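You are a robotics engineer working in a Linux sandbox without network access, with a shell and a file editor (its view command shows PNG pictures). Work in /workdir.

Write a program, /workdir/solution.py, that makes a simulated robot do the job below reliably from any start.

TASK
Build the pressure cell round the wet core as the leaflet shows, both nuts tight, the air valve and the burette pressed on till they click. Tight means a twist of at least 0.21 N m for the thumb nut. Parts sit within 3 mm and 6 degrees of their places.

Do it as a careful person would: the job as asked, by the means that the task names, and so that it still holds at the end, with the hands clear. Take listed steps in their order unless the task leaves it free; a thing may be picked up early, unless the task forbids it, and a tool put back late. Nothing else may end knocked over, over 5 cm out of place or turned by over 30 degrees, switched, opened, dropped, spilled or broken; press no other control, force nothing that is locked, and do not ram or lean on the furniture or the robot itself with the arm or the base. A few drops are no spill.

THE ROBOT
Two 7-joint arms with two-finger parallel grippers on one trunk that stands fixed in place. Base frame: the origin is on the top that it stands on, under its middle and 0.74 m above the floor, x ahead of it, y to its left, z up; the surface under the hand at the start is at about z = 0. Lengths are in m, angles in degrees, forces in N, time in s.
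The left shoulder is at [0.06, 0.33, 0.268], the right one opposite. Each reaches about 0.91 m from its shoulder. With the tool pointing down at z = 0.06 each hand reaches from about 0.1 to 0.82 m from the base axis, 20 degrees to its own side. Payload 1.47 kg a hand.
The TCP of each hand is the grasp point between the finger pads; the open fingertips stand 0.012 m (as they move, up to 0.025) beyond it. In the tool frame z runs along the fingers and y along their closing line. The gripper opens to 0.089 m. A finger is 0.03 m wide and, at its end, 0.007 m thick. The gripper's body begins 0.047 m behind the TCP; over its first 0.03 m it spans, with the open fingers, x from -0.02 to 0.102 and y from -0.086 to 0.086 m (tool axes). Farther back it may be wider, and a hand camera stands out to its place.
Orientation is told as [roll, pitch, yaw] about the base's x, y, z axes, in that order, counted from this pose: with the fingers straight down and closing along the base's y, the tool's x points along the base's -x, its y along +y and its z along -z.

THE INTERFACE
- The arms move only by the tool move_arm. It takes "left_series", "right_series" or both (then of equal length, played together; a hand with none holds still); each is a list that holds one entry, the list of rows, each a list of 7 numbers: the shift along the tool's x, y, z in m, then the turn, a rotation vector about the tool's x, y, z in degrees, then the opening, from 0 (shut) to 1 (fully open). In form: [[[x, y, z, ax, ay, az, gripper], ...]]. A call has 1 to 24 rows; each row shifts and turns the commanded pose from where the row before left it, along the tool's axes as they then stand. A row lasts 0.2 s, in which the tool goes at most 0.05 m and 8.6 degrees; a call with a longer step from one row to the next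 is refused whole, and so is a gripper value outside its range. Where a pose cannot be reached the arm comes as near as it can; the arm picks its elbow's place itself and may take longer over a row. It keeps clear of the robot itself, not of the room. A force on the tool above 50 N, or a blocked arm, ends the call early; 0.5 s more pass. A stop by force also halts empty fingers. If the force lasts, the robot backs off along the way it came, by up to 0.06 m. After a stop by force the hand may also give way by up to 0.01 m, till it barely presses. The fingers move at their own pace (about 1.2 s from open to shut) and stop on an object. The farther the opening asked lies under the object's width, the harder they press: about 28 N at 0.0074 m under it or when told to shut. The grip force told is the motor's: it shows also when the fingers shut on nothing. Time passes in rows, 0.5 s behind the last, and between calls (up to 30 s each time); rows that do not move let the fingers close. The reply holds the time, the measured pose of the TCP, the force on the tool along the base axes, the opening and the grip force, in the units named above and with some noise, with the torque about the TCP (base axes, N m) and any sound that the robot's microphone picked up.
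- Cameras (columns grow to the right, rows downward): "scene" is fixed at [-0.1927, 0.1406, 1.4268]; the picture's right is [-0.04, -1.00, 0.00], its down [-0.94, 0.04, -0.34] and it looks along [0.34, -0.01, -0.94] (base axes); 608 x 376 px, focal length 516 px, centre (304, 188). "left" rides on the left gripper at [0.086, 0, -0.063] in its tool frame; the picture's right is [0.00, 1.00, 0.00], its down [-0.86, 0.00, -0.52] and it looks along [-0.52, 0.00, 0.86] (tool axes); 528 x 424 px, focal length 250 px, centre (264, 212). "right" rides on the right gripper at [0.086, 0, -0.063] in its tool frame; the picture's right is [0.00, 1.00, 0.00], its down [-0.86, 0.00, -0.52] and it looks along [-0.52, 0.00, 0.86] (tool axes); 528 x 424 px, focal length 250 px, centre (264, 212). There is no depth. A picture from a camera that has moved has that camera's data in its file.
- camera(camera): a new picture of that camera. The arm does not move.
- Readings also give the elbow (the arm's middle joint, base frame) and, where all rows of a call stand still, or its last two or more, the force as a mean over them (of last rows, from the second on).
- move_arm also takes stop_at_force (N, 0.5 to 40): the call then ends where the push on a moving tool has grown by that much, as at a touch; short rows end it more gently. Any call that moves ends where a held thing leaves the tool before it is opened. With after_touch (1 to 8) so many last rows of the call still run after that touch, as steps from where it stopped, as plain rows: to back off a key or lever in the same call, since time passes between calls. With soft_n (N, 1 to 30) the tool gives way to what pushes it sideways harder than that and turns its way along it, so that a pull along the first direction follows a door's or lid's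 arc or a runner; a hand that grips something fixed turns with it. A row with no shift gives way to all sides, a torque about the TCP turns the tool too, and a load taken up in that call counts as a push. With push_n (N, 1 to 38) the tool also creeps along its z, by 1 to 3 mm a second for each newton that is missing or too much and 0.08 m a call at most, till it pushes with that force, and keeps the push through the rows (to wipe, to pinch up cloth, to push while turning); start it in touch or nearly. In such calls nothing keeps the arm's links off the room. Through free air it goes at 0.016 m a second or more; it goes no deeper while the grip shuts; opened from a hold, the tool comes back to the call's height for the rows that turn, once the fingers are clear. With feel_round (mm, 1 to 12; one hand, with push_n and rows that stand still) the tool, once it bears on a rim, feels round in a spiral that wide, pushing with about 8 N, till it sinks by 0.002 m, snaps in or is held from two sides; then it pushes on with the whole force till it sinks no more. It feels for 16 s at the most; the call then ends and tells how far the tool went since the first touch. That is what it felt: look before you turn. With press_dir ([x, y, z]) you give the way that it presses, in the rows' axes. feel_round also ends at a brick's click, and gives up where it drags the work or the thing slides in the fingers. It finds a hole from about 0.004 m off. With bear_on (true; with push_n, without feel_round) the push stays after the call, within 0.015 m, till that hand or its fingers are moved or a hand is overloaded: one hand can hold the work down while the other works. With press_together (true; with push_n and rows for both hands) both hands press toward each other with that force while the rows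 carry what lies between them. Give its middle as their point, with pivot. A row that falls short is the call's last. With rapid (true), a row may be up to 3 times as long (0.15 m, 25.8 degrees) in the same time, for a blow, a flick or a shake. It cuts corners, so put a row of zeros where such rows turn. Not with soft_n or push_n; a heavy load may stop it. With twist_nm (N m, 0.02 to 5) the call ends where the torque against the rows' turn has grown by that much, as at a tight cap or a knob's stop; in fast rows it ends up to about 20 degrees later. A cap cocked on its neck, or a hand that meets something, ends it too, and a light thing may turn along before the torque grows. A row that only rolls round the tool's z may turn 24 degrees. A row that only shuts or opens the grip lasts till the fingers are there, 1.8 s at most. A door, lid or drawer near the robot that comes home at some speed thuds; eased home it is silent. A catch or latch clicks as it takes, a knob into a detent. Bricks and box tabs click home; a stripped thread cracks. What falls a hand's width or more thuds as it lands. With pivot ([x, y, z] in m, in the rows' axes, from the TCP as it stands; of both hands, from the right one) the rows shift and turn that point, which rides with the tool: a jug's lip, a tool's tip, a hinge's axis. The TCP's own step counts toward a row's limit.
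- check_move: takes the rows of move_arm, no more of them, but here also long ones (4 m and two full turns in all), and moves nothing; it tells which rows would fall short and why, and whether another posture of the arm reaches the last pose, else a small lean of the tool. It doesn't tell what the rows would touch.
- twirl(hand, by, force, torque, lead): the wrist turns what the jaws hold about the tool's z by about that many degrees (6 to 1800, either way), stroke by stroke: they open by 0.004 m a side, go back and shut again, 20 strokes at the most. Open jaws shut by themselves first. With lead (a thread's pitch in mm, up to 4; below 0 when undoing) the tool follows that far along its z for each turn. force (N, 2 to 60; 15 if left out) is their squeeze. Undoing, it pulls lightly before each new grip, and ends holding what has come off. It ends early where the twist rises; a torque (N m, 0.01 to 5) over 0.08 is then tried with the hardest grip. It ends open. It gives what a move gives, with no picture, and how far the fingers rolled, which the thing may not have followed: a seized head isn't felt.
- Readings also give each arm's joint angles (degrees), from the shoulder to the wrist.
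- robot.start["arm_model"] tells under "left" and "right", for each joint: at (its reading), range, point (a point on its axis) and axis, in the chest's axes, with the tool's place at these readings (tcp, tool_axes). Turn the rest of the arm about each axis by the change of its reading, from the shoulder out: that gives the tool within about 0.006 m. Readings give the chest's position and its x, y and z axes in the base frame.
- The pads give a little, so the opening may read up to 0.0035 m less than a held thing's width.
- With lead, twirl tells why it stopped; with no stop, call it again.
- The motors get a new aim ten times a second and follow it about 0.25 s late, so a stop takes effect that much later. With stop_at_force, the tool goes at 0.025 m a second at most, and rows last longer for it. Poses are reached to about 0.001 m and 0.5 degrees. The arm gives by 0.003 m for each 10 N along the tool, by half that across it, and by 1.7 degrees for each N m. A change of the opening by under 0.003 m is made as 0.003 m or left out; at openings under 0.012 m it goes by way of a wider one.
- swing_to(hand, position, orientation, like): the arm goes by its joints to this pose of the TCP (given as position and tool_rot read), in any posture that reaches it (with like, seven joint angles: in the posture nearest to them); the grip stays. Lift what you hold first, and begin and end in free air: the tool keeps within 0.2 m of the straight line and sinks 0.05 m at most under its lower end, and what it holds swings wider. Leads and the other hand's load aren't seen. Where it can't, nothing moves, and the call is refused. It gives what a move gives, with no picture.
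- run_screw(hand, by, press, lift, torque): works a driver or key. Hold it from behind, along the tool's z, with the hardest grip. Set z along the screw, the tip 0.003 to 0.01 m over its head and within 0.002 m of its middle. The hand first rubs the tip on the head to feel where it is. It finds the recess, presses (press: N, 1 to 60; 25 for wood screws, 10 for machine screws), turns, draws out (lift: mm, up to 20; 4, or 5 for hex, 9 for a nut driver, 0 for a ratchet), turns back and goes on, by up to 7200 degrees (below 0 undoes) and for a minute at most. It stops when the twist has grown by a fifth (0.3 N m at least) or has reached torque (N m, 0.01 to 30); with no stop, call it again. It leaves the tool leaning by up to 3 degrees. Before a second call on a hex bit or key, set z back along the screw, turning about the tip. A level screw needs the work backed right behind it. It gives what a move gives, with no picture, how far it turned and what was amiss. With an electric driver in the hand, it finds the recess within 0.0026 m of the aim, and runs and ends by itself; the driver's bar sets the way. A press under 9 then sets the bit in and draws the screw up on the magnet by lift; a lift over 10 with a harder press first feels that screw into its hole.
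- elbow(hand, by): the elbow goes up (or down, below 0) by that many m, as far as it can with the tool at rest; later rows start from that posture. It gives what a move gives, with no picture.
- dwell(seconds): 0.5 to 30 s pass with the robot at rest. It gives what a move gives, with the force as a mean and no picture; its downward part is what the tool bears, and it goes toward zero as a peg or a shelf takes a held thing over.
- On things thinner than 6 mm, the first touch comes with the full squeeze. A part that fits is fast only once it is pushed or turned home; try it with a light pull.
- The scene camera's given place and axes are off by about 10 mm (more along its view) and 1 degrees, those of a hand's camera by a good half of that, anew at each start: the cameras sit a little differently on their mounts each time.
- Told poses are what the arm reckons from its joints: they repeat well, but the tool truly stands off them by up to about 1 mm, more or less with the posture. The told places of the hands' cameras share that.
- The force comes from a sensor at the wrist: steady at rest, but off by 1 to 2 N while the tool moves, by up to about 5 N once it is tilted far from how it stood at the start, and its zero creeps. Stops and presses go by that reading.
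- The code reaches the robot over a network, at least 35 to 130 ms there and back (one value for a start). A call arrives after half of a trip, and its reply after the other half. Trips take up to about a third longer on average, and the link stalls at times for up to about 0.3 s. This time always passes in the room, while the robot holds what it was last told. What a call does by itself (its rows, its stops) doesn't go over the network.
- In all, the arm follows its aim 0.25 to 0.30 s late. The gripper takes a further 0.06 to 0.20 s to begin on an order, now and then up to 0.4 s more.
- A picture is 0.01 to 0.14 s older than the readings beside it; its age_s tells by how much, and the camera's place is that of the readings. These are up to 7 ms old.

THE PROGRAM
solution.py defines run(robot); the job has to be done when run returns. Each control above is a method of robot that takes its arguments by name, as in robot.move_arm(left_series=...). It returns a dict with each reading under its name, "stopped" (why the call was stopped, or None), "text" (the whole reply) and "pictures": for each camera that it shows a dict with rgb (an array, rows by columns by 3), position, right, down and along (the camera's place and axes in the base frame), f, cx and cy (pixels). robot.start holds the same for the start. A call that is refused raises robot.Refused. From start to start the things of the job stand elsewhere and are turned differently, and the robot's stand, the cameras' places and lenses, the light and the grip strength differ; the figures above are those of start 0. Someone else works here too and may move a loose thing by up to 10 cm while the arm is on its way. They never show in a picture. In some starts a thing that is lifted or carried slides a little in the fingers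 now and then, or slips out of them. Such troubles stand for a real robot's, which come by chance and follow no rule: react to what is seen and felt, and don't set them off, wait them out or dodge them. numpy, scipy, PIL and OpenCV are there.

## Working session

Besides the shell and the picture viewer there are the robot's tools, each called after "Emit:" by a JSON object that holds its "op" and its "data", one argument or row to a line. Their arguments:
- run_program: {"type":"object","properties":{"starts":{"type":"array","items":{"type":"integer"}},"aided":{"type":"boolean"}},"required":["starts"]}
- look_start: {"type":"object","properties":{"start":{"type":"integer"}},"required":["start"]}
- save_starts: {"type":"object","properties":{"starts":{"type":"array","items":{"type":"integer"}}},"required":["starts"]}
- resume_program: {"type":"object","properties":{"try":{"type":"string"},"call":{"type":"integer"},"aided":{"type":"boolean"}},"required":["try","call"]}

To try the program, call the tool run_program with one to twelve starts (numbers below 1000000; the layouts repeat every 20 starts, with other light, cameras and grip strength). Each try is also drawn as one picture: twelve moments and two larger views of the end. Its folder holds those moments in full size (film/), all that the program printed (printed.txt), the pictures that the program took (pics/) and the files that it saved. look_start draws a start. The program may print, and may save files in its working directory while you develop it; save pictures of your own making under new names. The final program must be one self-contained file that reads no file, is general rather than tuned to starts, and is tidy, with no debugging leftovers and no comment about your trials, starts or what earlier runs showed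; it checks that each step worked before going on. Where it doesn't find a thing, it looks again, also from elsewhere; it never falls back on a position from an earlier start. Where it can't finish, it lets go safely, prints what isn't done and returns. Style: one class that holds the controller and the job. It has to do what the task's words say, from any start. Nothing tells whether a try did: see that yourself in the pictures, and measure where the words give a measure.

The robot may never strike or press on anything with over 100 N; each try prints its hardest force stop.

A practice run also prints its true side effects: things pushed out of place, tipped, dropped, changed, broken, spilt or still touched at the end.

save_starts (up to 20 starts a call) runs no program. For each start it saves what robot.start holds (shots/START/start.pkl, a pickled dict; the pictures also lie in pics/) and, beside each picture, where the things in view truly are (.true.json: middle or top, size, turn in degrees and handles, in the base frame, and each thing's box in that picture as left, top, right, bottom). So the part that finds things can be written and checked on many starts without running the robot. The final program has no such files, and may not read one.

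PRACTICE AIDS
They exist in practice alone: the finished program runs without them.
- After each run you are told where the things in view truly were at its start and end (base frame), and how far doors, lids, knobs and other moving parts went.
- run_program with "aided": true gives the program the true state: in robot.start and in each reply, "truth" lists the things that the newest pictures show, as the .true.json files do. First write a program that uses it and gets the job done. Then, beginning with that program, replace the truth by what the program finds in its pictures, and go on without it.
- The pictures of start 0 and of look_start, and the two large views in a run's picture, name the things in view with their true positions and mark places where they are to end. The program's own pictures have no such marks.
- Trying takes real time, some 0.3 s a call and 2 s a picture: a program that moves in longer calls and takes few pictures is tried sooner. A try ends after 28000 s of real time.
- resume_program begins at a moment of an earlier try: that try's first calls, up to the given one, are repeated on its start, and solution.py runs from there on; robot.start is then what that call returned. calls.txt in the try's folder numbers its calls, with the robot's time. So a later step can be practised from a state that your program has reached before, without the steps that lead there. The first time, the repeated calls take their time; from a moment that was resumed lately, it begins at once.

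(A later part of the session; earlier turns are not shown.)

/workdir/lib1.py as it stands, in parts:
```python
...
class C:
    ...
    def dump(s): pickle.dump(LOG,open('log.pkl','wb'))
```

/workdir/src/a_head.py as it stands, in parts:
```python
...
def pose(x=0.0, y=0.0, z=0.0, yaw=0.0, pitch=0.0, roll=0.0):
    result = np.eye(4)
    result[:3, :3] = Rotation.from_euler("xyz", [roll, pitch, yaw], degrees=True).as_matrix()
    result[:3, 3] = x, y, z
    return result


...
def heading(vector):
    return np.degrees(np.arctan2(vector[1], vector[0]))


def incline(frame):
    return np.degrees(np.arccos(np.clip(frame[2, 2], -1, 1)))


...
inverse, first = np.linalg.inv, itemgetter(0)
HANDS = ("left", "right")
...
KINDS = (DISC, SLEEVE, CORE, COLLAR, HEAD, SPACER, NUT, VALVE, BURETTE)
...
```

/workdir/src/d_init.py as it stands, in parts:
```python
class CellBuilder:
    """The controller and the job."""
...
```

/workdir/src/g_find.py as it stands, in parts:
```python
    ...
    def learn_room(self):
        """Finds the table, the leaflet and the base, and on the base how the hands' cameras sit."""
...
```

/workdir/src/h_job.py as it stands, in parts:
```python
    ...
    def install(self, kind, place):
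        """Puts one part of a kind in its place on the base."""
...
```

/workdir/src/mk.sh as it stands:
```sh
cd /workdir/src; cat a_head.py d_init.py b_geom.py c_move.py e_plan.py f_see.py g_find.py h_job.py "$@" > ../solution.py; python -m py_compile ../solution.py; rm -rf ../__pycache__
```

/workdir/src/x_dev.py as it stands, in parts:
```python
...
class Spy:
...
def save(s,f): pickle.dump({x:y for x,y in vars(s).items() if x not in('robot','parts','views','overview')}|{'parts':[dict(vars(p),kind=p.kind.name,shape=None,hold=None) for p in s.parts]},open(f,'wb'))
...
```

View /workdir/v/a.png

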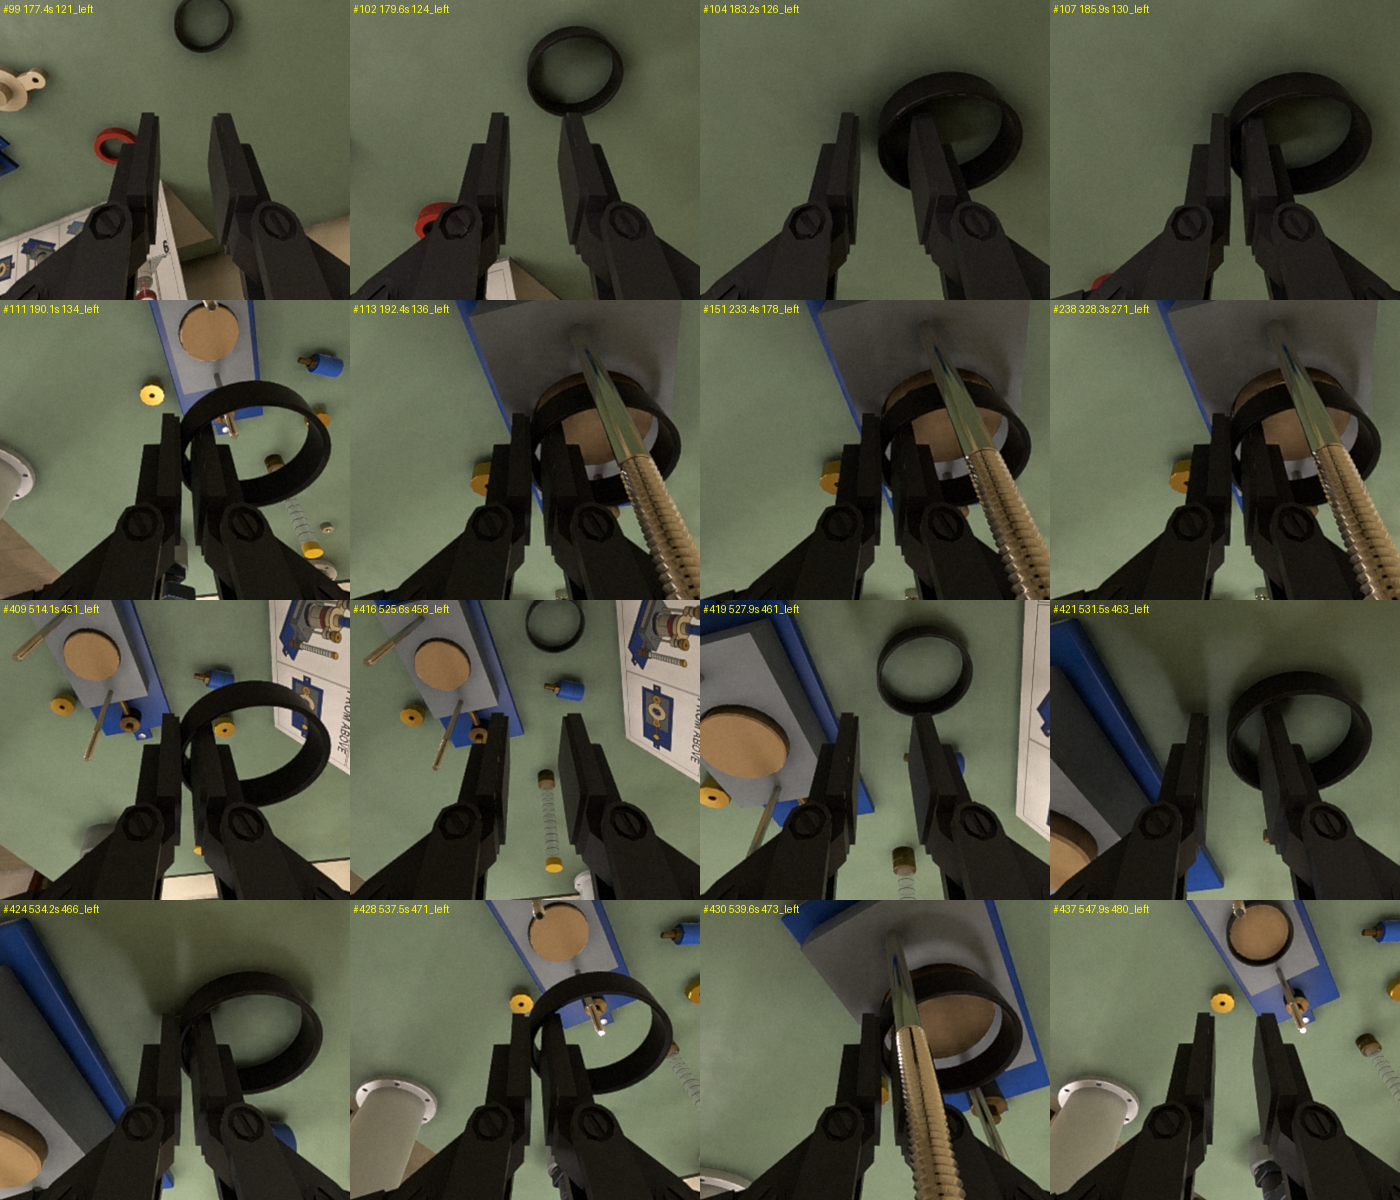

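```bash
cd /workdir/src; cat > x_exp.py <<'E'
def run(robot):
    robot=Spy(robot);c=CellBuilder(robot);m0={h:c.arms[h].mount for h in HANDS}
    try:
        c.learn_room();print('base',c.base[:3,3],heading(c.base[:,0]),incline(c.base))
        for h in HANDS:
            d=inverse(m0[h])@c.arms[h].mount;print(h,d[:3,3]*1000,Rotation.from_matrix(d[:3,:3]).as_rotvec(degrees=True))
        for k in KINDS[:5]: c.install(k,pose(0,0,k.seats[0][1]))
    except Exception: traceback.print_exc()
    pickle.dump(PICS,open('pics.pkl','wb'))
E
sh mk.sh x_dev.py x_exp.py
```

```text
(no output)
```

Emit:
{"op": "run_program", "data": {
  "starts": [244],
  "aided": true
}}

```text
start 244: the program ran to its end; ended at 243 s after 178 calls; force stops 0; side effects: none; picture: runs/039_start244/film.png
truly, at the start (base frame, m): porous disc middle [0.516, 0.135, 0.006], turned 149.0 degrees; seal sleeve middle [0.693, 0.478, 0.008], turned -83.0 degrees; wet core middle [0.359, 0.475, 0.025], turned 47.0 degrees; seal collar middle [0.635, 0.281, 0.007], turned -16.0 degrees; cell head middle [0.491, 0.338, 0.018], turned 34.0 degrees; spacer middle [0.115, -0.021, 0.005], turned 53.0 degrees; spacer middle [0.215, -0.222, 0.005], turned 38.0 degrees; air valve middle [0.44, 0.049, 0.011], turned 108.0 degrees; burette middle [0.294, -0.023, 0.064], turned 109.0 degrees; thumb nut middle [0.384, -0.011, 0.008], turned -81.0 degrees; thumb nut middle [0.313, 0.188, 0.008], turned 31.0 degrees; leaflet middle [0.634, 0.01, 0.133], turned -134.0 degrees
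truly, at the end (base frame, m): seal sleeve middle [0.414, 0.181, 0.042], turned -175.0 degrees; wet core middle [0.414, 0.181, 0.066], turned 2.0 degrees; seal collar middle [0.414, 0.18, 0.089], turned -1.0 degrees; cell head middle [0.414, 0.181, 0.114], turned 45.0 degrees; spacer middle [0.115, -0.021, 0.005], turned 53.0 degrees; spacer middle [0.215, -0.222, 0.005], turned 38.0 degrees; air valve middle [0.44, 0.049, 0.011], turned 108.0 degrees; burette middle [0.294, -0.023, 0.064], turned 109.0 degrees; thumb nut middle [0.384, -0.011, 0.008], turned -81.0 degrees; thumb nut middle [0.313, 0.188, 0.008], turned 31.0 degrees; leaflet middle [0.634, 0.01, 0.133], turned -134.0 degrees
base [0.4142 0.1804 0.    ] -135.1028271505232 1.4787793334710982e-06
left [-5.8618  3.6525  8.655 ] [-0.327   0.3173 -0.1939]
right [ 0.1983  4.1278 -2.05  ] [-1.0576 -0.2277  0.0244]
```

```bash
cd /workdir; cp src/old/solution_038.py solution.py; d=$(ls -d runs/*_start244 | tail -1); echo $d; grep -v 'settle\|move_arm\|search\|find_parts\|> approach\|< approach\|> pick\|< pick\|> deliver\|> release\|> inspect\|> insert' $d/trace.txt | sed 's/  */ /g' | awk '/proud/{t=$2"["$4" "$5" "$6; if(t!=p)s=s" "t; p=t; next}{if(s)print s;s="";print}' | cut -c1-330 | head -90
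```

```text
runs/039_start244
 > learn_room () t=0 #0 w=0
 base fit [9.83 0.85 0. ] 0.64 share 0.83
 base fit [ 0.28 -0.11 -0. ] -0.15 share 0.88
 base fit [-0.19 0.13 -0. ] 0.09 share 0.87
 base fit [ 0.08 -0.02 0. ] -0.05 share 0.87
 > install (porous disc,P[0. 0. 0.03]/0) t=64 #39 w=92
 plan (porous disc,P[0.4142 0.1804 0.03 ]/0,0) = (right,S(105,0,0),[ 45 39 0 67 0 75 120])
 measure (porous disc,(view17)) P[0.5161 0.1343 0. ]/0 0.9221
 measure (porous disc,(view17,view18)) P[0.5159 0.1345 0. ]/0 0.9187
 measure (porous disc,(view18,view19)) P[0.5158 0.1346 0. ]/0 0.6959
 measure (porous disc,(view20)) P[0.5157 0.1346 0. ]/0 0.7132
 load view21 shift [-0.51 -0.05 -0.29] turn [-0. 1.4 -0. ]
 load view22 shift [0.4 0.16 0. ] turn [0. 0. 0.]
 base fit [-0.99 -0.08 1.4 ] 0.18 share 0.82
 -0.6[[-0.15 0.35] 
 < insert P[0.4132 0.1803 0.0314]/0
 match 0.79
 measure (porous disc,(view23)) P[0.4141 0.1804 0.0314]/0 0.9
 > install (seal sleeve,P[0. 0. 0.034]/0) t=105 #63 w=161
 plan (seal sleeve,P[0.4142 0.1804 0.034 ]/0,0) = (left,S(285,0,0),[-13 32 0 77 0 71 92])
 measure (seal sleeve,(view24)) P[ 0.6941 0.4771 -0. ]/0 0.7529
 measure (seal sleeve,(view24,view25)) P[ 0.6942 0.4774 -0. ]/0 0.8235
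 measure (seal sleeve,(view25,view26)) P[ 0.6941 0.4774 -0. ]/0 0.7252
 measure (seal sleeve,(view27)) P[ 0.6939 0.4771 -0. ]/0 0.5366
 load view28 shift [-0.54 0.21 -0. ] turn [-0. -0. -0.]
 load view29 shift [ 0.16 -0.14 0. ] turn [-0. 0. 0.]
 base fit [ 0.04 -0.8 0.8 ] -0.01 share 0.89
 3.8[[ 0.25 -0.43] 3.8[[ 0.99 -0.15] -0.9[[0.55 1.07] 
 < insert P[0.4142 0.1796 0.0348]/0
 match 0.34
 measure (seal sleeve,(view30)) P[0.4148 0.1802 0.0348]/0 0.6149
 > install (wet core,P[0. 0. 0.041]/0) t=147 #98 w=242
 plan (wet core,P[0.4142 0.1804 0.041 ]/0,0) = (left,S(270,0,0),[-26 -26 0 144 0 63 64])
 measure (wet core,(view31)) P[0.3597 0.4752 0. ]/0 0.8521
 measure (wet core,(view31,view32)) P[0.3598 0.4752 0. ]/0 0.7589
 measure (wet core,(view32,view33)) P[0.36 0.4749 0. ]/0 0.5486
 measure (wet core,(view34)) P[0.3602 0.4749 0. ]/0 0.6629
 load view35 shift [-0.09 -0.3 0. ] turn [-0. 0. 0.]
 load view36 shift [ 0.13 -0.04 0. ] turn [-0. 0. 0.]
 base fit [-0.05 -0.23 0.7 ] -0.08 share 0.83
 -0.5[[-0.04 0.12] 
 < insert P[0.4141 0.1801 0.0417]/0
 match 0.79
 measure (wet core,(view37)) P[0.4146 0.1809 0.0417]/0 0.9605
 > install (seal collar,P[0. 0. 0.0825]/0) t=177 #122 w=292
 plan (seal collar,P[0.4142 0.1804 0.0825]/0,0) = (left,S(270,0,0),[ 5 18 0 99 0 64 95])
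 measure (seal collar,(view38)) P[0.6355 0.2808 0. ]/0 0.8365
 measure (seal collar,(view38,view39)) P[0.6359 0.2809 0. ]/0 0.7701
 measure (seal collar,(view39,view40)) P[0.6357 0.2808 0. ]/0 0.7753
 measure (seal collar,(view41)) P[0.6352 0.2809 0. ]/0 0.8047
 load view42 shift [ 0.12 -0.12 0. ] turn [-0. -0. -0.]
 load view43 shift [-0.09 0.07 0. ] turn [ 0. -0. 0.]
 base fit [ 0.1 -0.62 0.01] -0.04 share 0.80
 0.4[[0.02 0.32] 
 < insert P[0.4143 0.1798 0.0825]/0
 match 0.85
 measure (seal collar,(view44)) P[0.4142 0.1801 0.0825]/0 0.816
 > install (cell head,P[0. 0. 0.096]/0) t=206 #146 w=343
 plan (cell head,P[0.4142 0.1804 0.096 ]/0,0) = (left,S(300,0,0),[ -1 -6 0 127 0 59 119])
 measure (cell head,(view45)) P[0.4912 0.3378 0. ]/0 0.7854
 measure (cell head,(view45,view46)) P[0.4912 0.3379 0. ]/0 0.7763
 measure (cell head,(view46,view47)) P[0.4912 0.338 0. ]/0 0.78
 measure (cell head,(view48)) P[0.4911 0.3379 0. ]/0 0.7603
 load view49 shift [-0.05 -0.07 0. ] turn [-0. -0. 0.1]
 load view50 shift [0.02 0.02 0. ] turn [-0. 0. 0.]
 base fit [ 0.04 -0.67 -0.77] -0.10 share 0.84
 30.1[[ 0.75 -0.33] 29.8[[ 0.94 -0.21] 0.7[[0.6 0.73] 
 < insert P[0.4142 0.1797 0.0952]/0
 match 0.87
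 measure (cell head,(view51)) P[0.4145 0.1803 0.0952]/0 0.7977
```

```bash
cd /workdir; python - <<'E'
import glob
from PIL import Image,ImageDraw
L=[l.split() for l in open('runs/038_start244/calls.txt') if l[0].isdigit()]
cams=[l for l in L if l[3]=='camera'];F=sorted(glob.glob('runs/038_start244/pics/*.png'));F=F[len(F)-len(cams):]
sel=[(c,f) for c,f in zip(cams,F) if 61<int(c[0])<97][1:13]
im=Image.new('RGB',(1400,843))
for i,(c,f) in enumerate(sel):
    a=Image.open(f).convert('RGB').resize((350,281));ImageDraw.Draw(a).text((3,3),'#%s %ss'%(c[0],c[1]),fill='yellow');im.paste(a,(i%4*350,i//4*281))
im.save('v/a.png');print(' '.join(l[0]+l[3][:2] for l in L[52:110]))
E
for s in 224 231; do grep -n -B8 -A3 'lose (seal sleeve' runs/037_start$s/trace.txt | sed 's/  */ /g' | cut -c1-190; done
```

```text
53mo 54ca 55mo 56mo 57ca 58mo 59mo 60mo 61sw 62ca 63sw 64ca 65sw 66ca 67sw 68ca 69sw 70ca 71sw 72ca 73sw 74mo 75ca 76ch 77mo 78ca 79mo 80ca 81mo 82mo 83ca 84mo 85sw 86ch 87ca 88mo 89ca 90mo 91mo 92mo 93mo 94mo 95mo 96ca 97sw 98mo 99ca 100ch 101mo 102ca 103mo 104ca 105mo 106mo 107ca 108mo 109sw 110ch
47- > find_parts (left,(seal sleeve)) t=111 #64 w=259
48- plan (seal sleeve,P[0.4143 0.1804 0.034 ]/0,0) = (left,S(285,0,0),[-13 32 0 77 0 71 92])
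49- > pick (left,seal sleeve,S(285,0,0),[-13 32 0 77 0 71 92]) t=111 #64 w=259
50- > approach (left,seal sleeve,S(285,0,0),[-13 32 0 77 0 71 92]) t=111 #64 w=259
51- measure (seal sleeve,(view24)) P[0.6943 0.4778 0. ]/0 0.7907
52- measure (seal sleeve,(view24,view25)) P[0.6938 0.4775 0. ]/0 0.844
53- #72 move_arm {'stop_at_force': 8} [0.6688, 0.4706, 0.0327] [-0.2, 0.2, -75.0] w 0.0219 F [0.2, 0.1, 0.0] M [-0.03, 0.04, 0.01] {}
54- measure (seal sleeve,(view25,view26)) P[0.6937 0.4775 0. ]/0 0.1303
55: lose (seal sleeve,P[0.6952 0.4767 0. ]/0) = None
56- < approach False
57- < pick False
58- > find_parts (left,(seal sleeve)) t=127 #74 w=287
47- > find_parts (left,(seal sleeve)) t=110 #64 w=257
48- plan (seal sleeve,P[0.414 0.1807 0.034 ]/0,0) = (left,S(210,0,0),[ -8 -28 0 148 0 61 22])
49- > pick (left,seal sleeve,S(210,0,0),[ -8 -28 0 148 0 61 22]) t=110 #64 w=257
50- > approach (left,seal sleeve,S(210,0,0),[ -8 -28 0 148 0 61 22]) t=110 #64 w=257
51- measure (seal sleeve,(view24)) P[0.3896 0.3495 0. ]/0 0.6871
52- measure (seal sleeve,(view24,view25)) P[0.3901 0.3496 0. ]/0 0.6538
53- #71 move_arm {'stop_at_force': 8} [0.3761, 0.3722, 0.033] [0.2, 0.0, -150.1] w 0.0217 F [-0.1, 0.0, 0.2] M [0.01, 0.0, 0.0] {}
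54- measure (seal sleeve,(view25,view26)) P[0.3903 0.3497 0. ]/0 0.01099
55: lose (seal sleeve,P[0.3907 0.3523 0. ]/0) = None
56- < approach False
57- < pick False
58- > find_parts (left,(seal sleeve)) t=124 #73 w=280
```

View /workdir/v/a.png

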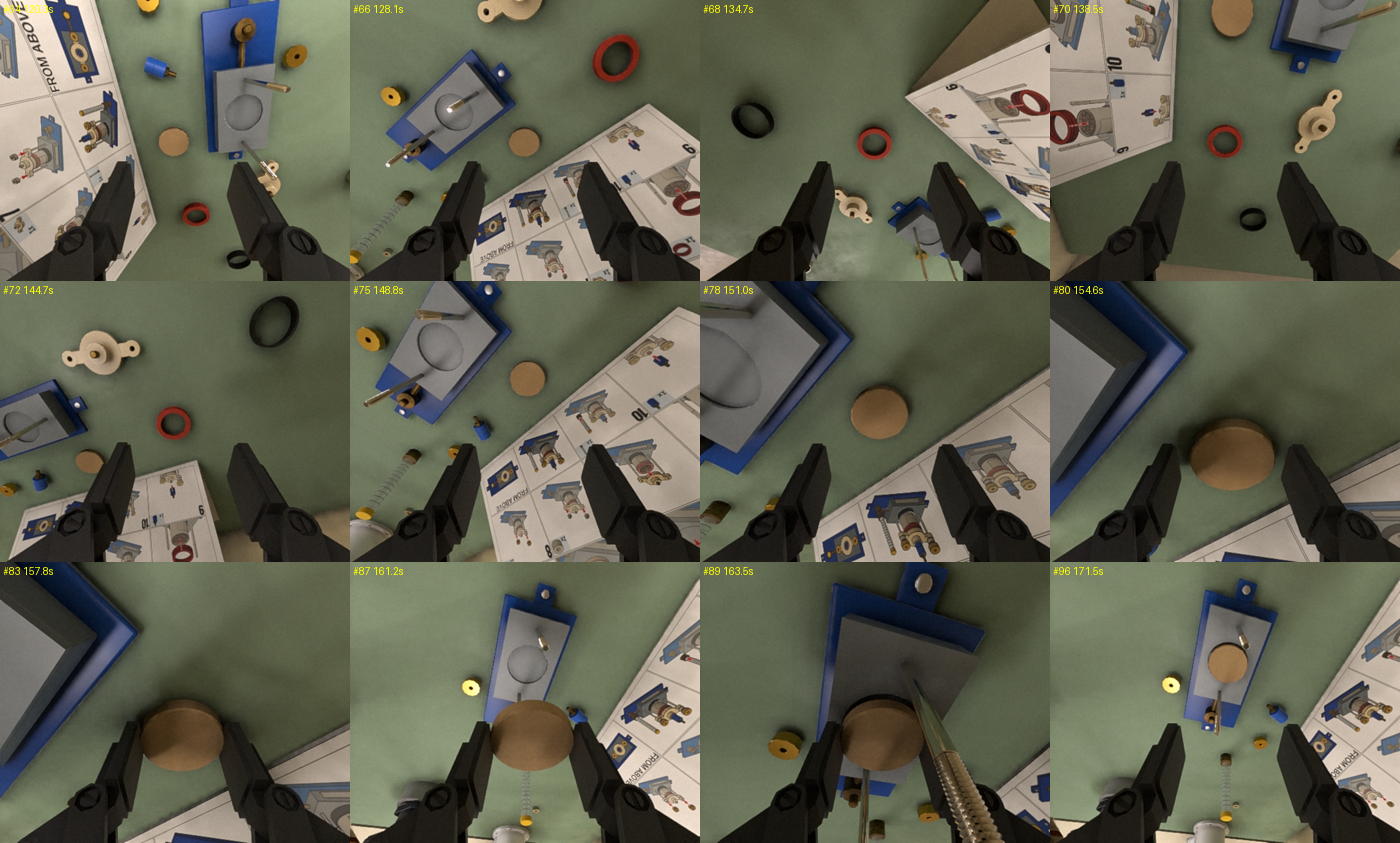

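```bash
cd /workdir; cmp solution.py runs/038_start240/solution.py && echo "final file in place"; cat > src/t53.py <<'E'
import sys,glob,re
for d in sorted(glob.glob('/workdir/runs/%s*'%sys.argv[1])):
    L=[l.split() for l in open(d+'/calls.txt') if l[0].isdigit()]
    s=''.join({'camera':'c','move_arm':'m','swing_to':'s','check_move':'k','twirl':'t'}[l[3]] for l in L)
    a=s.index('mck')
    print(d[-8:],len(s),'picks',len(re.findall('ckmcmcm+cm',s)),'look-rounds',[m.start()+1 for m in re.finditer('(s+c){3,}',s) if m.start()>a],'long',[(m.start()+1,len(m[0])) for m in re.finditer('m{25,}',s)])
E
python src/t53.py 038; python src/t53.py 037
```

```text
final file in place
start240 403 picks 12 look-rounds [254] long []
start241 373 picks 11 look-rounds [] long []
start242 432 picks 11 look-rounds [119] long [(146, 36)]
start243 465 picks 11 look-rounds [] long [(199, 31), (393, 31)]
start244 817 picks 14 look-rounds [61, 754] long [(114, 37), (152, 86), (239, 168), (534, 40)]
start245 396 picks 11 look-rounds [] long []
start246 449 picks 12 look-rounds [266] long [(199, 28)]
start247 404 picks 11 look-rounds [] long [(185, 26)]
start248 508 picks 14 look-rounds [411] long [(150, 31), (223, 29)]
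start249 374 picks 11 look-rounds [] long []
start250 416 picks 11 look-rounds [] long []
start251 403 picks 11 look-rounds [] long []
start200 646 picks 12 look-rounds [496] long [(176, 35), (212, 90), (303, 131)]
start220 383 picks 11 look-rounds [] long []
start221 412 picks 11 look-rounds [] long [(178, 27)]
start222 389 picks 11 look-rounds [] long []
start223 445 picks 11 look-rounds [] long [(128, 33), (227, 26)]
start224 397 picks 11 look-rounds [] long []
start226 416 picks 13 look-rounds [332] long []
start227 316 picks 8 look-rounds [228] long []
start229 447 picks 11 look-rounds [] long []
start230 405 picks 11 look-rounds [] long []
start231 402 picks 11 look-rounds [] long []
start235 374 picks 11 look-rounds [] long []
```

Emit:
{"op": "run_program", "data": {
  "starts": [252,253,254,255,256,257,258,259,260,264,265,267]
}}

```text
start 252: the program ran to its end; ended at 936 s after 431 calls; force stops 0; side effects: none; picture: runs/040_start252/film.png
truly, at the start (base frame, m): porous disc middle [0.6, 0.433, 0.006], turned 139.0 degrees; seal sleeve middle [0.67, 0.239, 0.008], turned -166.0 degrees; wet core middle [0.443, 0.056, 0.025], turned 11.0 degrees; seal collar middle [0.533, 0.137, 0.007], turned 24.0 degrees; cell head middle [0.41, 0.357, 0.018], turned -94.0 degrees; spacer middle [0.248, 0.048, 0.005], turned 32.0 degrees; spacer middle [0.303, 0.157, 0.005], turned 146.0 degrees; air valve middle [0.184, -0.116, 0.011], turned -172.0 degrees; burette middle [0.264, -0.014, 0.064], turned 170.0 degrees; thumb nut middle [0.338, 0.196, 0.008], turned -31.0 degrees; thumb nut middle [0.313, -0.038, 0.008], turned 41.0 degrees; leaflet middle [0.531, -0.122, 0.133], turned -129.0 degrees
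truly, at the end (base frame, m): seal sleeve middle [0.414, 0.181, 0.042], turned 147.0 degrees; wet core middle [0.414, 0.18, 0.066], turned 55.0 degrees; seal collar middle [0.414, 0.181, 0.089], turned 11.0 degrees; cell head middle [0.413, 0.18, 0.113], turned -135.0 degrees; spacer middle [0.381, 0.146, 0.112], turned -153.0 degrees; air valve middle [0.413, 0.18, 0.144], turned 38.0 degrees; burette middle [0.339, 0.106, 0.092], turned -175.0 degrees; thumb nut middle [0.447, 0.214, 0.125], turned 114.0 degrees; thumb nut middle [0.38, 0.147, 0.125], turned 137.0 degrees

start 253: the program ran to its end; ended at 895 s after 444 calls; force stops 0; side effects: none; picture: runs/040_start253/film.png
truly, at the start (base frame, m): porous disc middle [0.468, 0.408, 0.006], turned -99.0 degrees; seal sleeve middle [0.451, 0.102, 0.008], turned -93.0 degrees; wet core middle [0.39, 0.518, 0.025], turned -165.0 degrees; seal collar middle [0.613, 0.408, 0.007], turned -109.0 degrees; cell head middle [0.239, 0.185, 0.018], turned 55.0 degrees; spacer middle [0.361, -0.008, 0.005], turned 110.0 degrees; spacer middle [0.117, 0.146, 0.005], turned 168.0 degrees; air valve middle [0.368, -0.127, 0.011], turned -155.0 degrees; burette middle [0.125, -0.024, 0.064], turned 130.0 degrees; thumb nut middle [0.209, 0.06, 0.008], turned 12.0 degrees; thumb nut middle [0.276, -0.065, 0.008], turned -96.0 degrees; leaflet middle [0.621, 0.013, 0.133], turned -141.0 degrees
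truly, at the end (base frame, m): seal sleeve middle [0.414, 0.18, 0.042], turned -31.0 degrees; wet core middle [0.414, 0.181, 0.066], turned -165.0 degrees; seal collar middle [0.414, 0.18, 0.089], turned -110.0 degrees; cell head middle [0.415, 0.18, 0.113], turned 45.0 degrees; spacer middle [0.381, 0.148, 0.112], turned 111.0 degrees; spacer middle [0.447, 0.213, 0.112], turned -103.0 degrees; air valve middle [0.415, 0.181, 0.144], turned 119.0 degrees; burette middle [0.339, 0.106, 0.092], turned 175.0 degrees; thumb nut middle [0.38, 0.147, 0.125], turned -168.0 degrees; thumb nut middle [0.447, 0.214, 0.125], turned 69.0 degrees

start 254: the program ran to its end; ended at 937 s after 459 calls; force stops 0; side effects: none; picture: runs/040_start254/film.png
truly, at the start (base frame, m): porous disc middle [0.33, -0.07, 0.006], turned -124.0 degrees; seal sleeve middle [0.232, 0.312, 0.008], turned -79.0 degrees; wet core middle [0.313, 0.448, 0.025], turned 39.0 degrees; seal collar middle [0.171, 0.193, 0.007], turned 41.0 degrees; cell head middle [0.117, -0.039, 0.018], turned 73.0 degrees; spacer middle [0.04, -0.153, 0.005], turned -127.0 degrees; spacer middle [0.283, 0.148, 0.005], turned 161.0 degrees; air valve middle [0.012, -0.208, 0.011], turned 89.0 degrees; burette middle [0.259, -0.204, 0.064], turned -163.0 degrees; thumb nut middle [0.285, -0.268, 0.008], turned -89.0 degrees; thumb nut middle [0.351, -0.179, 0.008], turned -64.0 degrees; leaflet middle [0.503, 0.019, 0.133], turned -95.0 degrees
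truly, at the end (base frame, m): seal sleeve middle [0.216, 0.07, 0.042], turned -89.0 degrees; wet core middle [0.216, 0.07, 0.066], turned -36.0 degrees; seal collar middle [0.216, 0.07, 0.089], turned 54.0 degrees; cell head middle [0.216, 0.07, 0.113], turned 90.0 degrees; spacer middle [0.215, 0.117, 0.112], turned 113.0 degrees; spacer middle [0.215, 0.023, 0.112], turned -139.0 degrees; air valve middle [0.216, 0.07, 0.144], turned -9.0 degrees; burette middle [0.215, -0.035, 0.092], turned -163.0 degrees; thumb nut middle [0.215, 0.117, 0.125], turned 40.0 degrees; thumb nut middle [0.215, 0.023, 0.125], turned 48.0 degrees

start 255: the program ran to its end; ended at 942 s after 454 calls; force stops 0; side effects: none; picture: runs/040_start255/film.png
truly, at the start (base frame, m): porous disc middle [0.524, 0.43, 0.006], turned 166.0 degrees; seal sleeve middle [0.403, 0.354, 0.008], turned -24.0 degrees; wet core middle [0.52, 0.285, 0.025], turned 106.0 degrees; seal collar middle [0.681, 0.319, 0.007], turned 92.0 degrees; cell head middle [0.297, 0.176, 0.018], turned -144.0 degrees; spacer middle [0.403, 0.017, 0.005], turned 11.0 degrees; spacer middle [0.266, 0.042, 0.005], turned 8.0 degrees; air valve middle [0.468, 0.051, 0.011], turned -177.0 degrees; burette middle [0.32, -0.055, 0.064], turned 161.0 degrees; thumb nut middle [0.144, 0.083, 0.008], turned -49.0 degrees; thumb nut middle [0.502, 0.089, 0.008], turned -159.0 degrees; leaflet middle [0.536, -0.086, 0.133], turned -133.0 degrees
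truly, at the end (base frame, m): seal sleeve middle [0.414, 0.181, 0.042], turned -72.0 degrees; wet core middle [0.415, 0.181, 0.066], turned 106.0 degrees; seal collar middle [0.415, 0.181, 0.089], turned 33.0 degrees; cell head middle [0.414, 0.18, 0.113], turned -135.0 degrees; spacer middle [0.381, 0.146, 0.112], turned 11.0 degrees; air valve middle [0.414, 0.18, 0.144], turned 32.0 degrees; burette middle [0.339, 0.106, 0.092], turned -176.0 degrees; thumb nut middle [0.447, 0.214, 0.125], turned 177.0 degrees; thumb nut middle [0.38, 0.147, 0.125], turned -41.0 degrees

start 256: the program ran to its end; ended at 408 s after 315 calls; force stops 0; side effects: none; picture: runs/040_start256/film.png
truly, at the start (base frame, m): seal sleeve middle [0.351, 0.389, 0.008], turned 86.0 degrees; wet core middle [0.315, 0.233, 0.025], turned 152.0 degrees; seal collar middle [0.112, 0.231, 0.007], turned 66.0 degrees; cell head middle [0.091, 0.087, 0.018], turned -82.0 degrees; spacer middle [0.02, 0.208, 0.005], turned -63.0 degrees; spacer middle [0.365, 0.086, 0.005], turned -94.0 degrees; air valve middle [0.277, 0.109, 0.011], turned 7.0 degrees; burette middle [0.234, -0.173, 0.064], turned 155.0 degrees; thumb nut middle [0.312, -0.002, 0.008], turned 169.0 degrees; thumb nut middle [0.091, -0.007, 0.008], turned 99.0 degrees; leaflet middle [0.521, 0.004, 0.133], turned -87.0 degrees
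truly, at the end (base frame, m): seal sleeve middle [0.215, 0.12, 0.042], turned -2.0 degrees; wet core middle [0.215, 0.12, 0.066], turned 167.0 degrees; seal collar middle [0.31, -0.188, 0.007], turned -14.0 degrees; cell head middle [0.091, 0.087, 0.018], turned -82.0 degrees; spacer middle [0.02, 0.208, 0.005], turned -63.0 degrees; spacer middle [0.365, 0.086, 0.005], turned -94.0 degrees; air valve middle [0.277, 0.109, 0.011], turned 7.0 degrees; burette middle [0.234, -0.173, 0.064], turned 155.0 degrees; thumb nut middle [0.312, -0.002, 0.008], turned 169.0 degrees; thumb nut middle [0.091, -0.007, 0.008], turned 99.0 degrees
Stopped: the seal collar could not be brought into its place. Not done: fit the seal collar, fit the cell head, fit the spacer, fit the spacer, fit the thumb nut, fit the thumb nut, tighten the thumb nuts, fit the air valve, fit the burette.

start 257: the program ran to its end; ended at 915 s after 436 calls; force stops 0; side effects: none; picture: runs/040_start257/film.png
truly, at the start (base frame, m): porous disc middle [0.246, 0.392, 0.006], turned 81.0 degrees; seal sleeve middle [0.559, 0.309, 0.008], turned -36.0 degrees; wet core middle [0.31, 0.463, 0.025], turned -43.0 degrees; seal collar middle [0.22, 0.194, 0.007], turned -94.0 degrees; cell head middle [0.002, 0.197, 0.018], turned -103.0 degrees; spacer middle [0.329, -0.218, 0.005], turned -8.0 degrees; spacer middle [0.218, -0.03, 0.005], turned 45.0 degrees; air valve middle [0.275, -0.051, 0.011], turned 109.0 degrees; burette middle [0.061, -0.052, 0.064], turned 134.0 degrees; thumb nut middle [0.113, 0.129, 0.008], turned 60.0 degrees; thumb nut middle [0.186, -0.276, 0.008], turned 51.0 degrees; leaflet middle [0.525, -0.07, 0.133], turned -135.0 degrees
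truly, at the end (base frame, m): seal sleeve middle [0.273, 0.11, 0.042], turned -37.0 degrees; wet core middle [0.273, 0.109, 0.066], turned -59.0 degrees; seal collar middle [0.273, 0.109, 0.089], turned -107.0 degrees; cell head middle [0.273, 0.109, 0.113], turned -135.0 degrees; spacer middle [0.239, 0.076, 0.112], turned -17.0 degrees; air valve middle [0.273, 0.109, 0.144], turned -45.0 degrees; burette middle [0.198, 0.035, 0.092], turned 104.0 degrees; thumb nut middle [0.239, 0.076, 0.125], turned 167.0 degrees; thumb nut middle [0.305, 0.143, 0.125], turned 137.0 degrees

start 258: the program ran to its end; ended at 1156 s after 570 calls; force stops 0; side effects: none; picture: runs/040_start258/film.png
truly, at the start (base frame, m): porous disc middle [0.388, 0.414, 0.006], turned -11.0 degrees; seal sleeve middle [0.604, 0.294, 0.008], turned 143.0 degrees; wet core middle [0.28, 0.385, 0.025], turned -45.0 degrees; seal collar middle [0.516, 0.244, 0.007], turned -106.0 degrees; cell head middle [0.22, 0.27, 0.018], turned 61.0 degrees; spacer middle [0.075, -0.017, 0.005], turned -75.0 degrees; spacer middle [0.193, 0.01, 0.005], turned 119.0 degrees; air valve middle [0.431, 0.179, 0.011], turned -148.0 degrees; burette middle [0.247, -0.016, 0.064], turned 169.0 degrees; thumb nut middle [0.269, -0.213, 0.008], turned -180.0 degrees; thumb nut middle [0.156, 0.074, 0.008], turned -95.0 degrees; leaflet middle [0.527, -0.03, 0.133], turned -143.0 degrees
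truly, at the end (base frame, m): seal sleeve middle [0.344, 0.18, 0.042], turned 68.0 degrees; wet core middle [0.345, 0.179, 0.066], turned -135.0 degrees; seal collar middle [0.344, 0.18, 0.089], turned -107.0 degrees; cell head middle [0.344, 0.18, 0.113], turned 45.0 degrees; spacer middle [0.31, 0.147, 0.112], turned 29.0 degrees; air valve middle [0.343, 0.181, 0.144], turned -72.0 degrees; burette middle [0.269, 0.106, 0.092], turned -155.0 degrees; thumb nut middle [0.376, 0.214, 0.125], turned -41.0 degrees; thumb nut middle [0.31, 0.147, 0.125], turned -12.0 degrees

start 259: the program ran to its end; ended at 837 s after 394 calls; force stops 0; side effects: none; picture: runs/040_start259/film.png
truly, at the start (base frame, m): porous disc middle [0.382, 0.28, 0.006], turned 59.0 degrees; seal sleeve middle [0.534, 0.428, 0.008], turned 107.0 degrees; wet core middle [0.512, 0.317, 0.025], turned -3.0 degrees; seal collar middle [0.646, 0.367, 0.007], turned -105.0 degrees; cell head middle [0.365, 0.428, 0.018], turned -78.0 degrees; spacer middle [0.318, 0.209, 0.005], turned -132.0 degrees; spacer middle [0.181, -0.147, 0.005], turned -167.0 degrees; air valve middle [0.408, 0.037, 0.011], turned -164.0 degrees; burette middle [0.164, -0.013, 0.064], turned 161.0 degrees; thumb nut middle [0.147, 0.052, 0.008], turned 156.0 degrees; thumb nut middle [0.431, 0.102, 0.008], turned 107.0 degrees; leaflet middle [0.61, -0.026, 0.133], turned -133.0 degrees
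truly, at the end (base frame, m): seal sleeve middle [0.414, 0.181, 0.042], turned 64.0 degrees; wet core middle [0.414, 0.181, 0.066], turned -63.0 degrees; seal collar middle [0.414, 0.18, 0.089], turned -166.0 degrees; cell head middle [0.414, 0.18, 0.113], turned -135.0 degrees; spacer middle [0.381, 0.147, 0.112], turned 158.0 degrees; air valve middle [0.415, 0.18, 0.144], turned 39.0 degrees; burette middle [0.339, 0.106, 0.092], turned -136.0 degrees; thumb nut middle [0.447, 0.214, 0.125], turned -38.0 degrees; thumb nut middle [0.38, 0.147, 0.125], turned -126.0 degrees

start 260: the program ran to its end; ended at 214 s after 121 calls; force stops 0; side effects: none; picture: runs/040_start260/film.png
truly, at the start (base frame, m): porous disc middle [0.224, 0.134, 0.006], turned 146.0 degrees; seal sleeve middle [0.362, 0.457, 0.008], turned -158.0 degrees; wet core middle [0.564, 0.235, 0.025], turned -22.0 degrees; seal collar middle [0.727, 0.204, 0.007], turned 145.0 degrees; cell head middle [0.469, 0.087, 0.018], turned 92.0 degrees; spacer middle [0.159, -0.078, 0.005], turned 176.0 degrees; spacer middle [0.109, 0.219, 0.005], turned -148.0 degrees; air valve middle [0.285, 0.247, 0.011], turned -129.0 degrees; burette middle [0.319, -0.134, 0.064], turned 134.0 degrees; thumb nut middle [0.202, 0.023, 0.008], turned -122.0 degrees; thumb nut middle [0.243, -0.042, 0.008], turned -68.0 degrees; leaflet middle [0.532, -0.123, 0.133], turned -130.0 degrees
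truly, at the end (base frame, m): porous disc middle [0.168, 0.317, 0.027], turned 113.0 degrees; seal sleeve middle [0.362, 0.457, 0.008], turned -158.0 degrees; wet core middle [0.564, 0.235, 0.025], turned -22.0 degrees; seal collar middle [0.727, 0.204, 0.007], turned 145.0 degrees; cell head middle [0.469, 0.087, 0.018], turned 92.0 degrees; spacer middle [0.159, -0.078, 0.005], turned 176.0 degrees; spacer middle [0.109, 0.219, 0.005], turned -148.0 degrees; air valve middle [0.285, 0.247, 0.011], turned -129.0 degrees; burette middle [0.319, -0.134, 0.064], turned 134.0 degrees; thumb nut middle [0.202, 0.023, 0.008], turned -122.0 degrees; thumb nut middle [0.243, -0.042, 0.008], turned -68.0 degrees
Stopped: the porous disc could not be brought into its place. Not done: fit the porous disc, fit the seal sleeve, fit the wet core, fit the seal collar, fit the cell head, fit the spacer, fit the spacer, fit the thumb nut, fit the thumb nut, tighten the thumb nuts, fit the air valve, fit the burette.

start 264: the program ran to its end; ended at 855 s after 398 calls; force stops 0; side effects: none; picture: runs/040_start264/film.png
truly, at the start (base frame, m): porous disc middle [0.516, 0.135, 0.006], turned 149.0 degrees; seal sleeve middle [0.693, 0.478, 0.008], turned -83.0 degrees; wet core middle [0.359, 0.475, 0.025], turned 47.0 degrees; seal collar middle [0.635, 0.281, 0.007], turned -16.0 degrees; cell head middle [0.491, 0.338, 0.018], turned 34.0 degrees; air valve middle [0.44, 0.049, 0.011], turned 108.0 degrees; burette middle [0.294, -0.023, 0.064], turned 109.0 degrees; thumb nut middle [0.384, -0.011, 0.008], turned -81.0 degrees; thumb nut middle [0.313, 0.188, 0.008], turned 31.0 degrees; leaflet middle [0.634, 0.01, 0.133], turned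 -134.0 degrees
truly, at the end (base frame, m): seal sleeve middle [0.414, 0.18, 0.042], turned -161.0 degrees; wet core middle [0.414, 0.181, 0.066], turned -61.0 degrees; seal collar middle [0.414, 0.18, 0.089], turned -1.0 degrees; cell head middle [0.414, 0.18, 0.113], turned 45.0 degrees; spacer middle [0.381, 0.147, 0.112], turned 113.0 degrees; air valve middle [0.414, 0.18, 0.144], turned -29.0 degrees; burette middle [0.339, 0.106, 0.092], turned 138.0 degrees; thumb nut middle [0.38, 0.147, 0.125], turned 54.0 degrees; thumb nut middle [0.447, 0.214, 0.125], turned 153.0 degrees

start 265: the program ran to its end; ended at 892 s after 411 calls; force stops 0; side effects: none; picture: runs/040_start265/film.png
truly, at the start (base frame, m): porous disc middle [0.371, -0.009, 0.006], turned 172.0 degrees; seal sleeve middle [0.452, 0.37, 0.008], turned -153.0 degrees; wet core middle [0.491, 0.144, 0.025], turned -4.0 degrees; seal collar middle [0.555, 0.258, 0.007], turned 9.0 degrees; cell head middle [0.348, 0.304, 0.018], turned 148.0 degrees; spacer middle [0.158, -0.205, 0.005], turned -20.0 degrees; spacer middle [0.142, 0.062, 0.005], turned -15.0 degrees; air valve middle [0.116, 0.212, 0.011], turned -23.0 degrees; burette middle [0.127, -0.045, 0.064], turned 154.0 degrees; thumb nut middle [0.07, -0.108, 0.008], turned -174.0 degrees; thumb nut middle [0.053, -0.181, 0.008], turned 138.0 degrees; leaflet middle [0.625, -0.035, 0.133], turned -133.0 degrees
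truly, at the end (base frame, m): seal sleeve middle [0.343, 0.109, 0.042], turned 146.0 degrees; wet core middle [0.343, 0.11, 0.066], turned -18.0 degrees; seal collar middle [0.344, 0.11, 0.089], turned -4.0 degrees; cell head middle [0.343, 0.109, 0.113], turned 45.0 degrees; spacer middle [0.31, 0.076, 0.112], turned 63.0 degrees; air valve middle [0.343, 0.109, 0.144], turned -60.0 degrees; burette middle [0.269, 0.035, 0.092], turned -178.0 degrees; thumb nut middle [0.31, 0.076, 0.125], turned 166.0 degrees; thumb nut middle [0.376, 0.143, 0.125], turned -64.0 degrees

start 267: the program ran to its end; ended at 928 s after 440 calls; force stops 0; side effects: none; picture: runs/040_start267/film.png
truly, at the start (base frame, m): porous disc middle [0.353, 0.245, 0.006], turned -78.0 degrees; seal sleeve middle [0.673, 0.246, 0.008], turned 13.0 degrees; wet core middle [0.58, 0.566, 0.025], turned 79.0 degrees; seal collar middle [0.523, 0.132, 0.007], turned -9.0 degrees; cell head middle [0.476, 0.362, 0.018], turned -99.0 degrees; spacer middle [0.382, -0.068, 0.005], turned 154.0 degrees; spacer middle [0.108, 0.109, 0.005], turned -25.0 degrees; air valve middle [0.349, -0.018, 0.011], turned 36.0 degrees; burette middle [0.198, -0.001, 0.064], turned 127.0 degrees; thumb nut middle [0.275, 0.155, 0.008], turned 81.0 degrees; thumb nut middle [0.269, -0.183, 0.008], turned -17.0 degrees; leaflet middle [0.564, -0.085, 0.133], turned -133.0 degrees
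truly, at the end (base frame, m): seal sleeve middle [0.414, 0.18, 0.042], turned -27.0 degrees; wet core middle [0.414, 0.18, 0.066], turned 0.0 degrees; seal collar middle [0.413, 0.18, 0.089], turned -25.0 degrees; cell head middle [0.414, 0.179, 0.113], turned -135.0 degrees; spacer middle [0.38, 0.146, 0.112], turned -176.0 degrees; air valve middle [0.414, 0.179, 0.144], turned 33.0 degrees; burette middle [0.339, 0.106, 0.092], turned 142.0 degrees; thumb nut middle [0.447, 0.214, 0.125], turned 115.0 degrees; thumb nut middle [0.38, 0.147, 0.125], turned 100.0 degrees
```

```bash
cd /workdir; ls runs/040_start256 runs/040_start256/pics | head -150; cat runs/040_start256/printed.txt | tail -20; wc -l src/*.py | tail -40
```

```text
runs/040_start256:
calls.txt
film
film.png
pics
printed.txt
solution.py

runs/040_start256/pics:
000_left.json
000_left.png
000_right.json
000_right.png
000_scene.json
000_scene.png
004_right.json
004_right.png
006_right.json
006_right.png
011_left.json
011_left.png
014_left.json
014_left.png
017_left.json
017_left.png
020_left.json
020_left.png
022_left.json
022_left.png
025_left.json
025_left.png
027_left.json
027_left.png
030_left.json
030_left.png
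032_left.json
032_left.png
036_right.json
036_right.png
038_right.json
038_right.png
041_right.json
041_right.png
043_right.json
043_right.png
046_right.json
046_right.png
048_right.json
048_right.png
055_left.json
055_left.png
058_left.json
058_left.png
061_left.json
061_left.png
064_left.json
064_left.png
070_left.json
070_left.png
079_left.json
079_left.png
082_left.json
082_left.png
085_left.json
085_left.png
088_left.json
088_left.png
093_left.json
093_left.png
095_left.json
095_left.png
103_left.json
103_left.png
107_left.json
107_left.png
110_left.json
110_left.png
113_left.json
113_left.png
116_left.json
116_left.png
120_left.json
120_left.png
123_left.json
123_left.png
130_left.json
130_left.png
134_left.json
134_left.png
137_left.json
137_left.png
140_left.json
140_left.png
143_left.json
143_left.png
147_left.json
147_left.png
150_left.json
150_left.png
157_left.json
157_left.png
161_left.json
161_left.png
164_left.json
164_left.png
166_left.json
166_left.png
169_left.json
169_left.png
174_left.json
174_left.png
182_left.json
182_left.png
185_left.json
185_left.png
187_left.json
187_left.png
190_left.json
190_left.png
195_left.json
195_left.png
202_left.json
202_left.png
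206_left.json
206_left.png
208_left.json
208_left.png
211_left.json
211_left.png
215_left.json
215_left.png
223_left.json
223_left.png
226_left.json
226_left.png
228_left.json
228_left.png
232_left.json
232_left.png
236_left.json
236_left.png
244_left.json
244_left.png
247_left.json
247_left.png
249_left.json
249_left.png
252_left.json
252_left.png
256_left.json
Stopped: the seal collar could not be brought into its place. Not done: fit the seal collar, fit the cell head, fit the spacer, fit the spacer, fit the thumb nut, fit the thumb nut, tighten the thumb nuts, fit the air valve, fit the burette.
    12 src/t28.py
    12 src/t29.py
    16 src/t3.py
    16 src/t30.py
    19 src/t31.py
    11 src/t32.py
    14 src/t33.py
     8 src/t34.py
    16 src/t35.py
    17 src/t36.py
     7 src/t37.py
    17 src/t38.py
    10 src/t39.py
    26 src/t4.py
    12 src/t40.py
    38 src/t41.py
    16 src/t42.py
    13 src/t43.py
     5 src/t44.py
    15 src/t45.py
    13 src/t46.py
     9 src/t47.py
    12 src/t48.py
     7 src/t49.py
    16 src/t5.py
    34 src/t50.py
    39 src/t51.py
    19 src/t52.py
     6 src/t53.py
    10 src/t5lib.py
    17 src/t6.py
    15 src/t7.py
    42 src/t8.py
    25 src/t9.py
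    68 src/x_collect.py
    84 src/x_dev.py
     9 src/x_exp.py
     4 src/x_surv.py
     4 src/z_run.py
  2590 total
```

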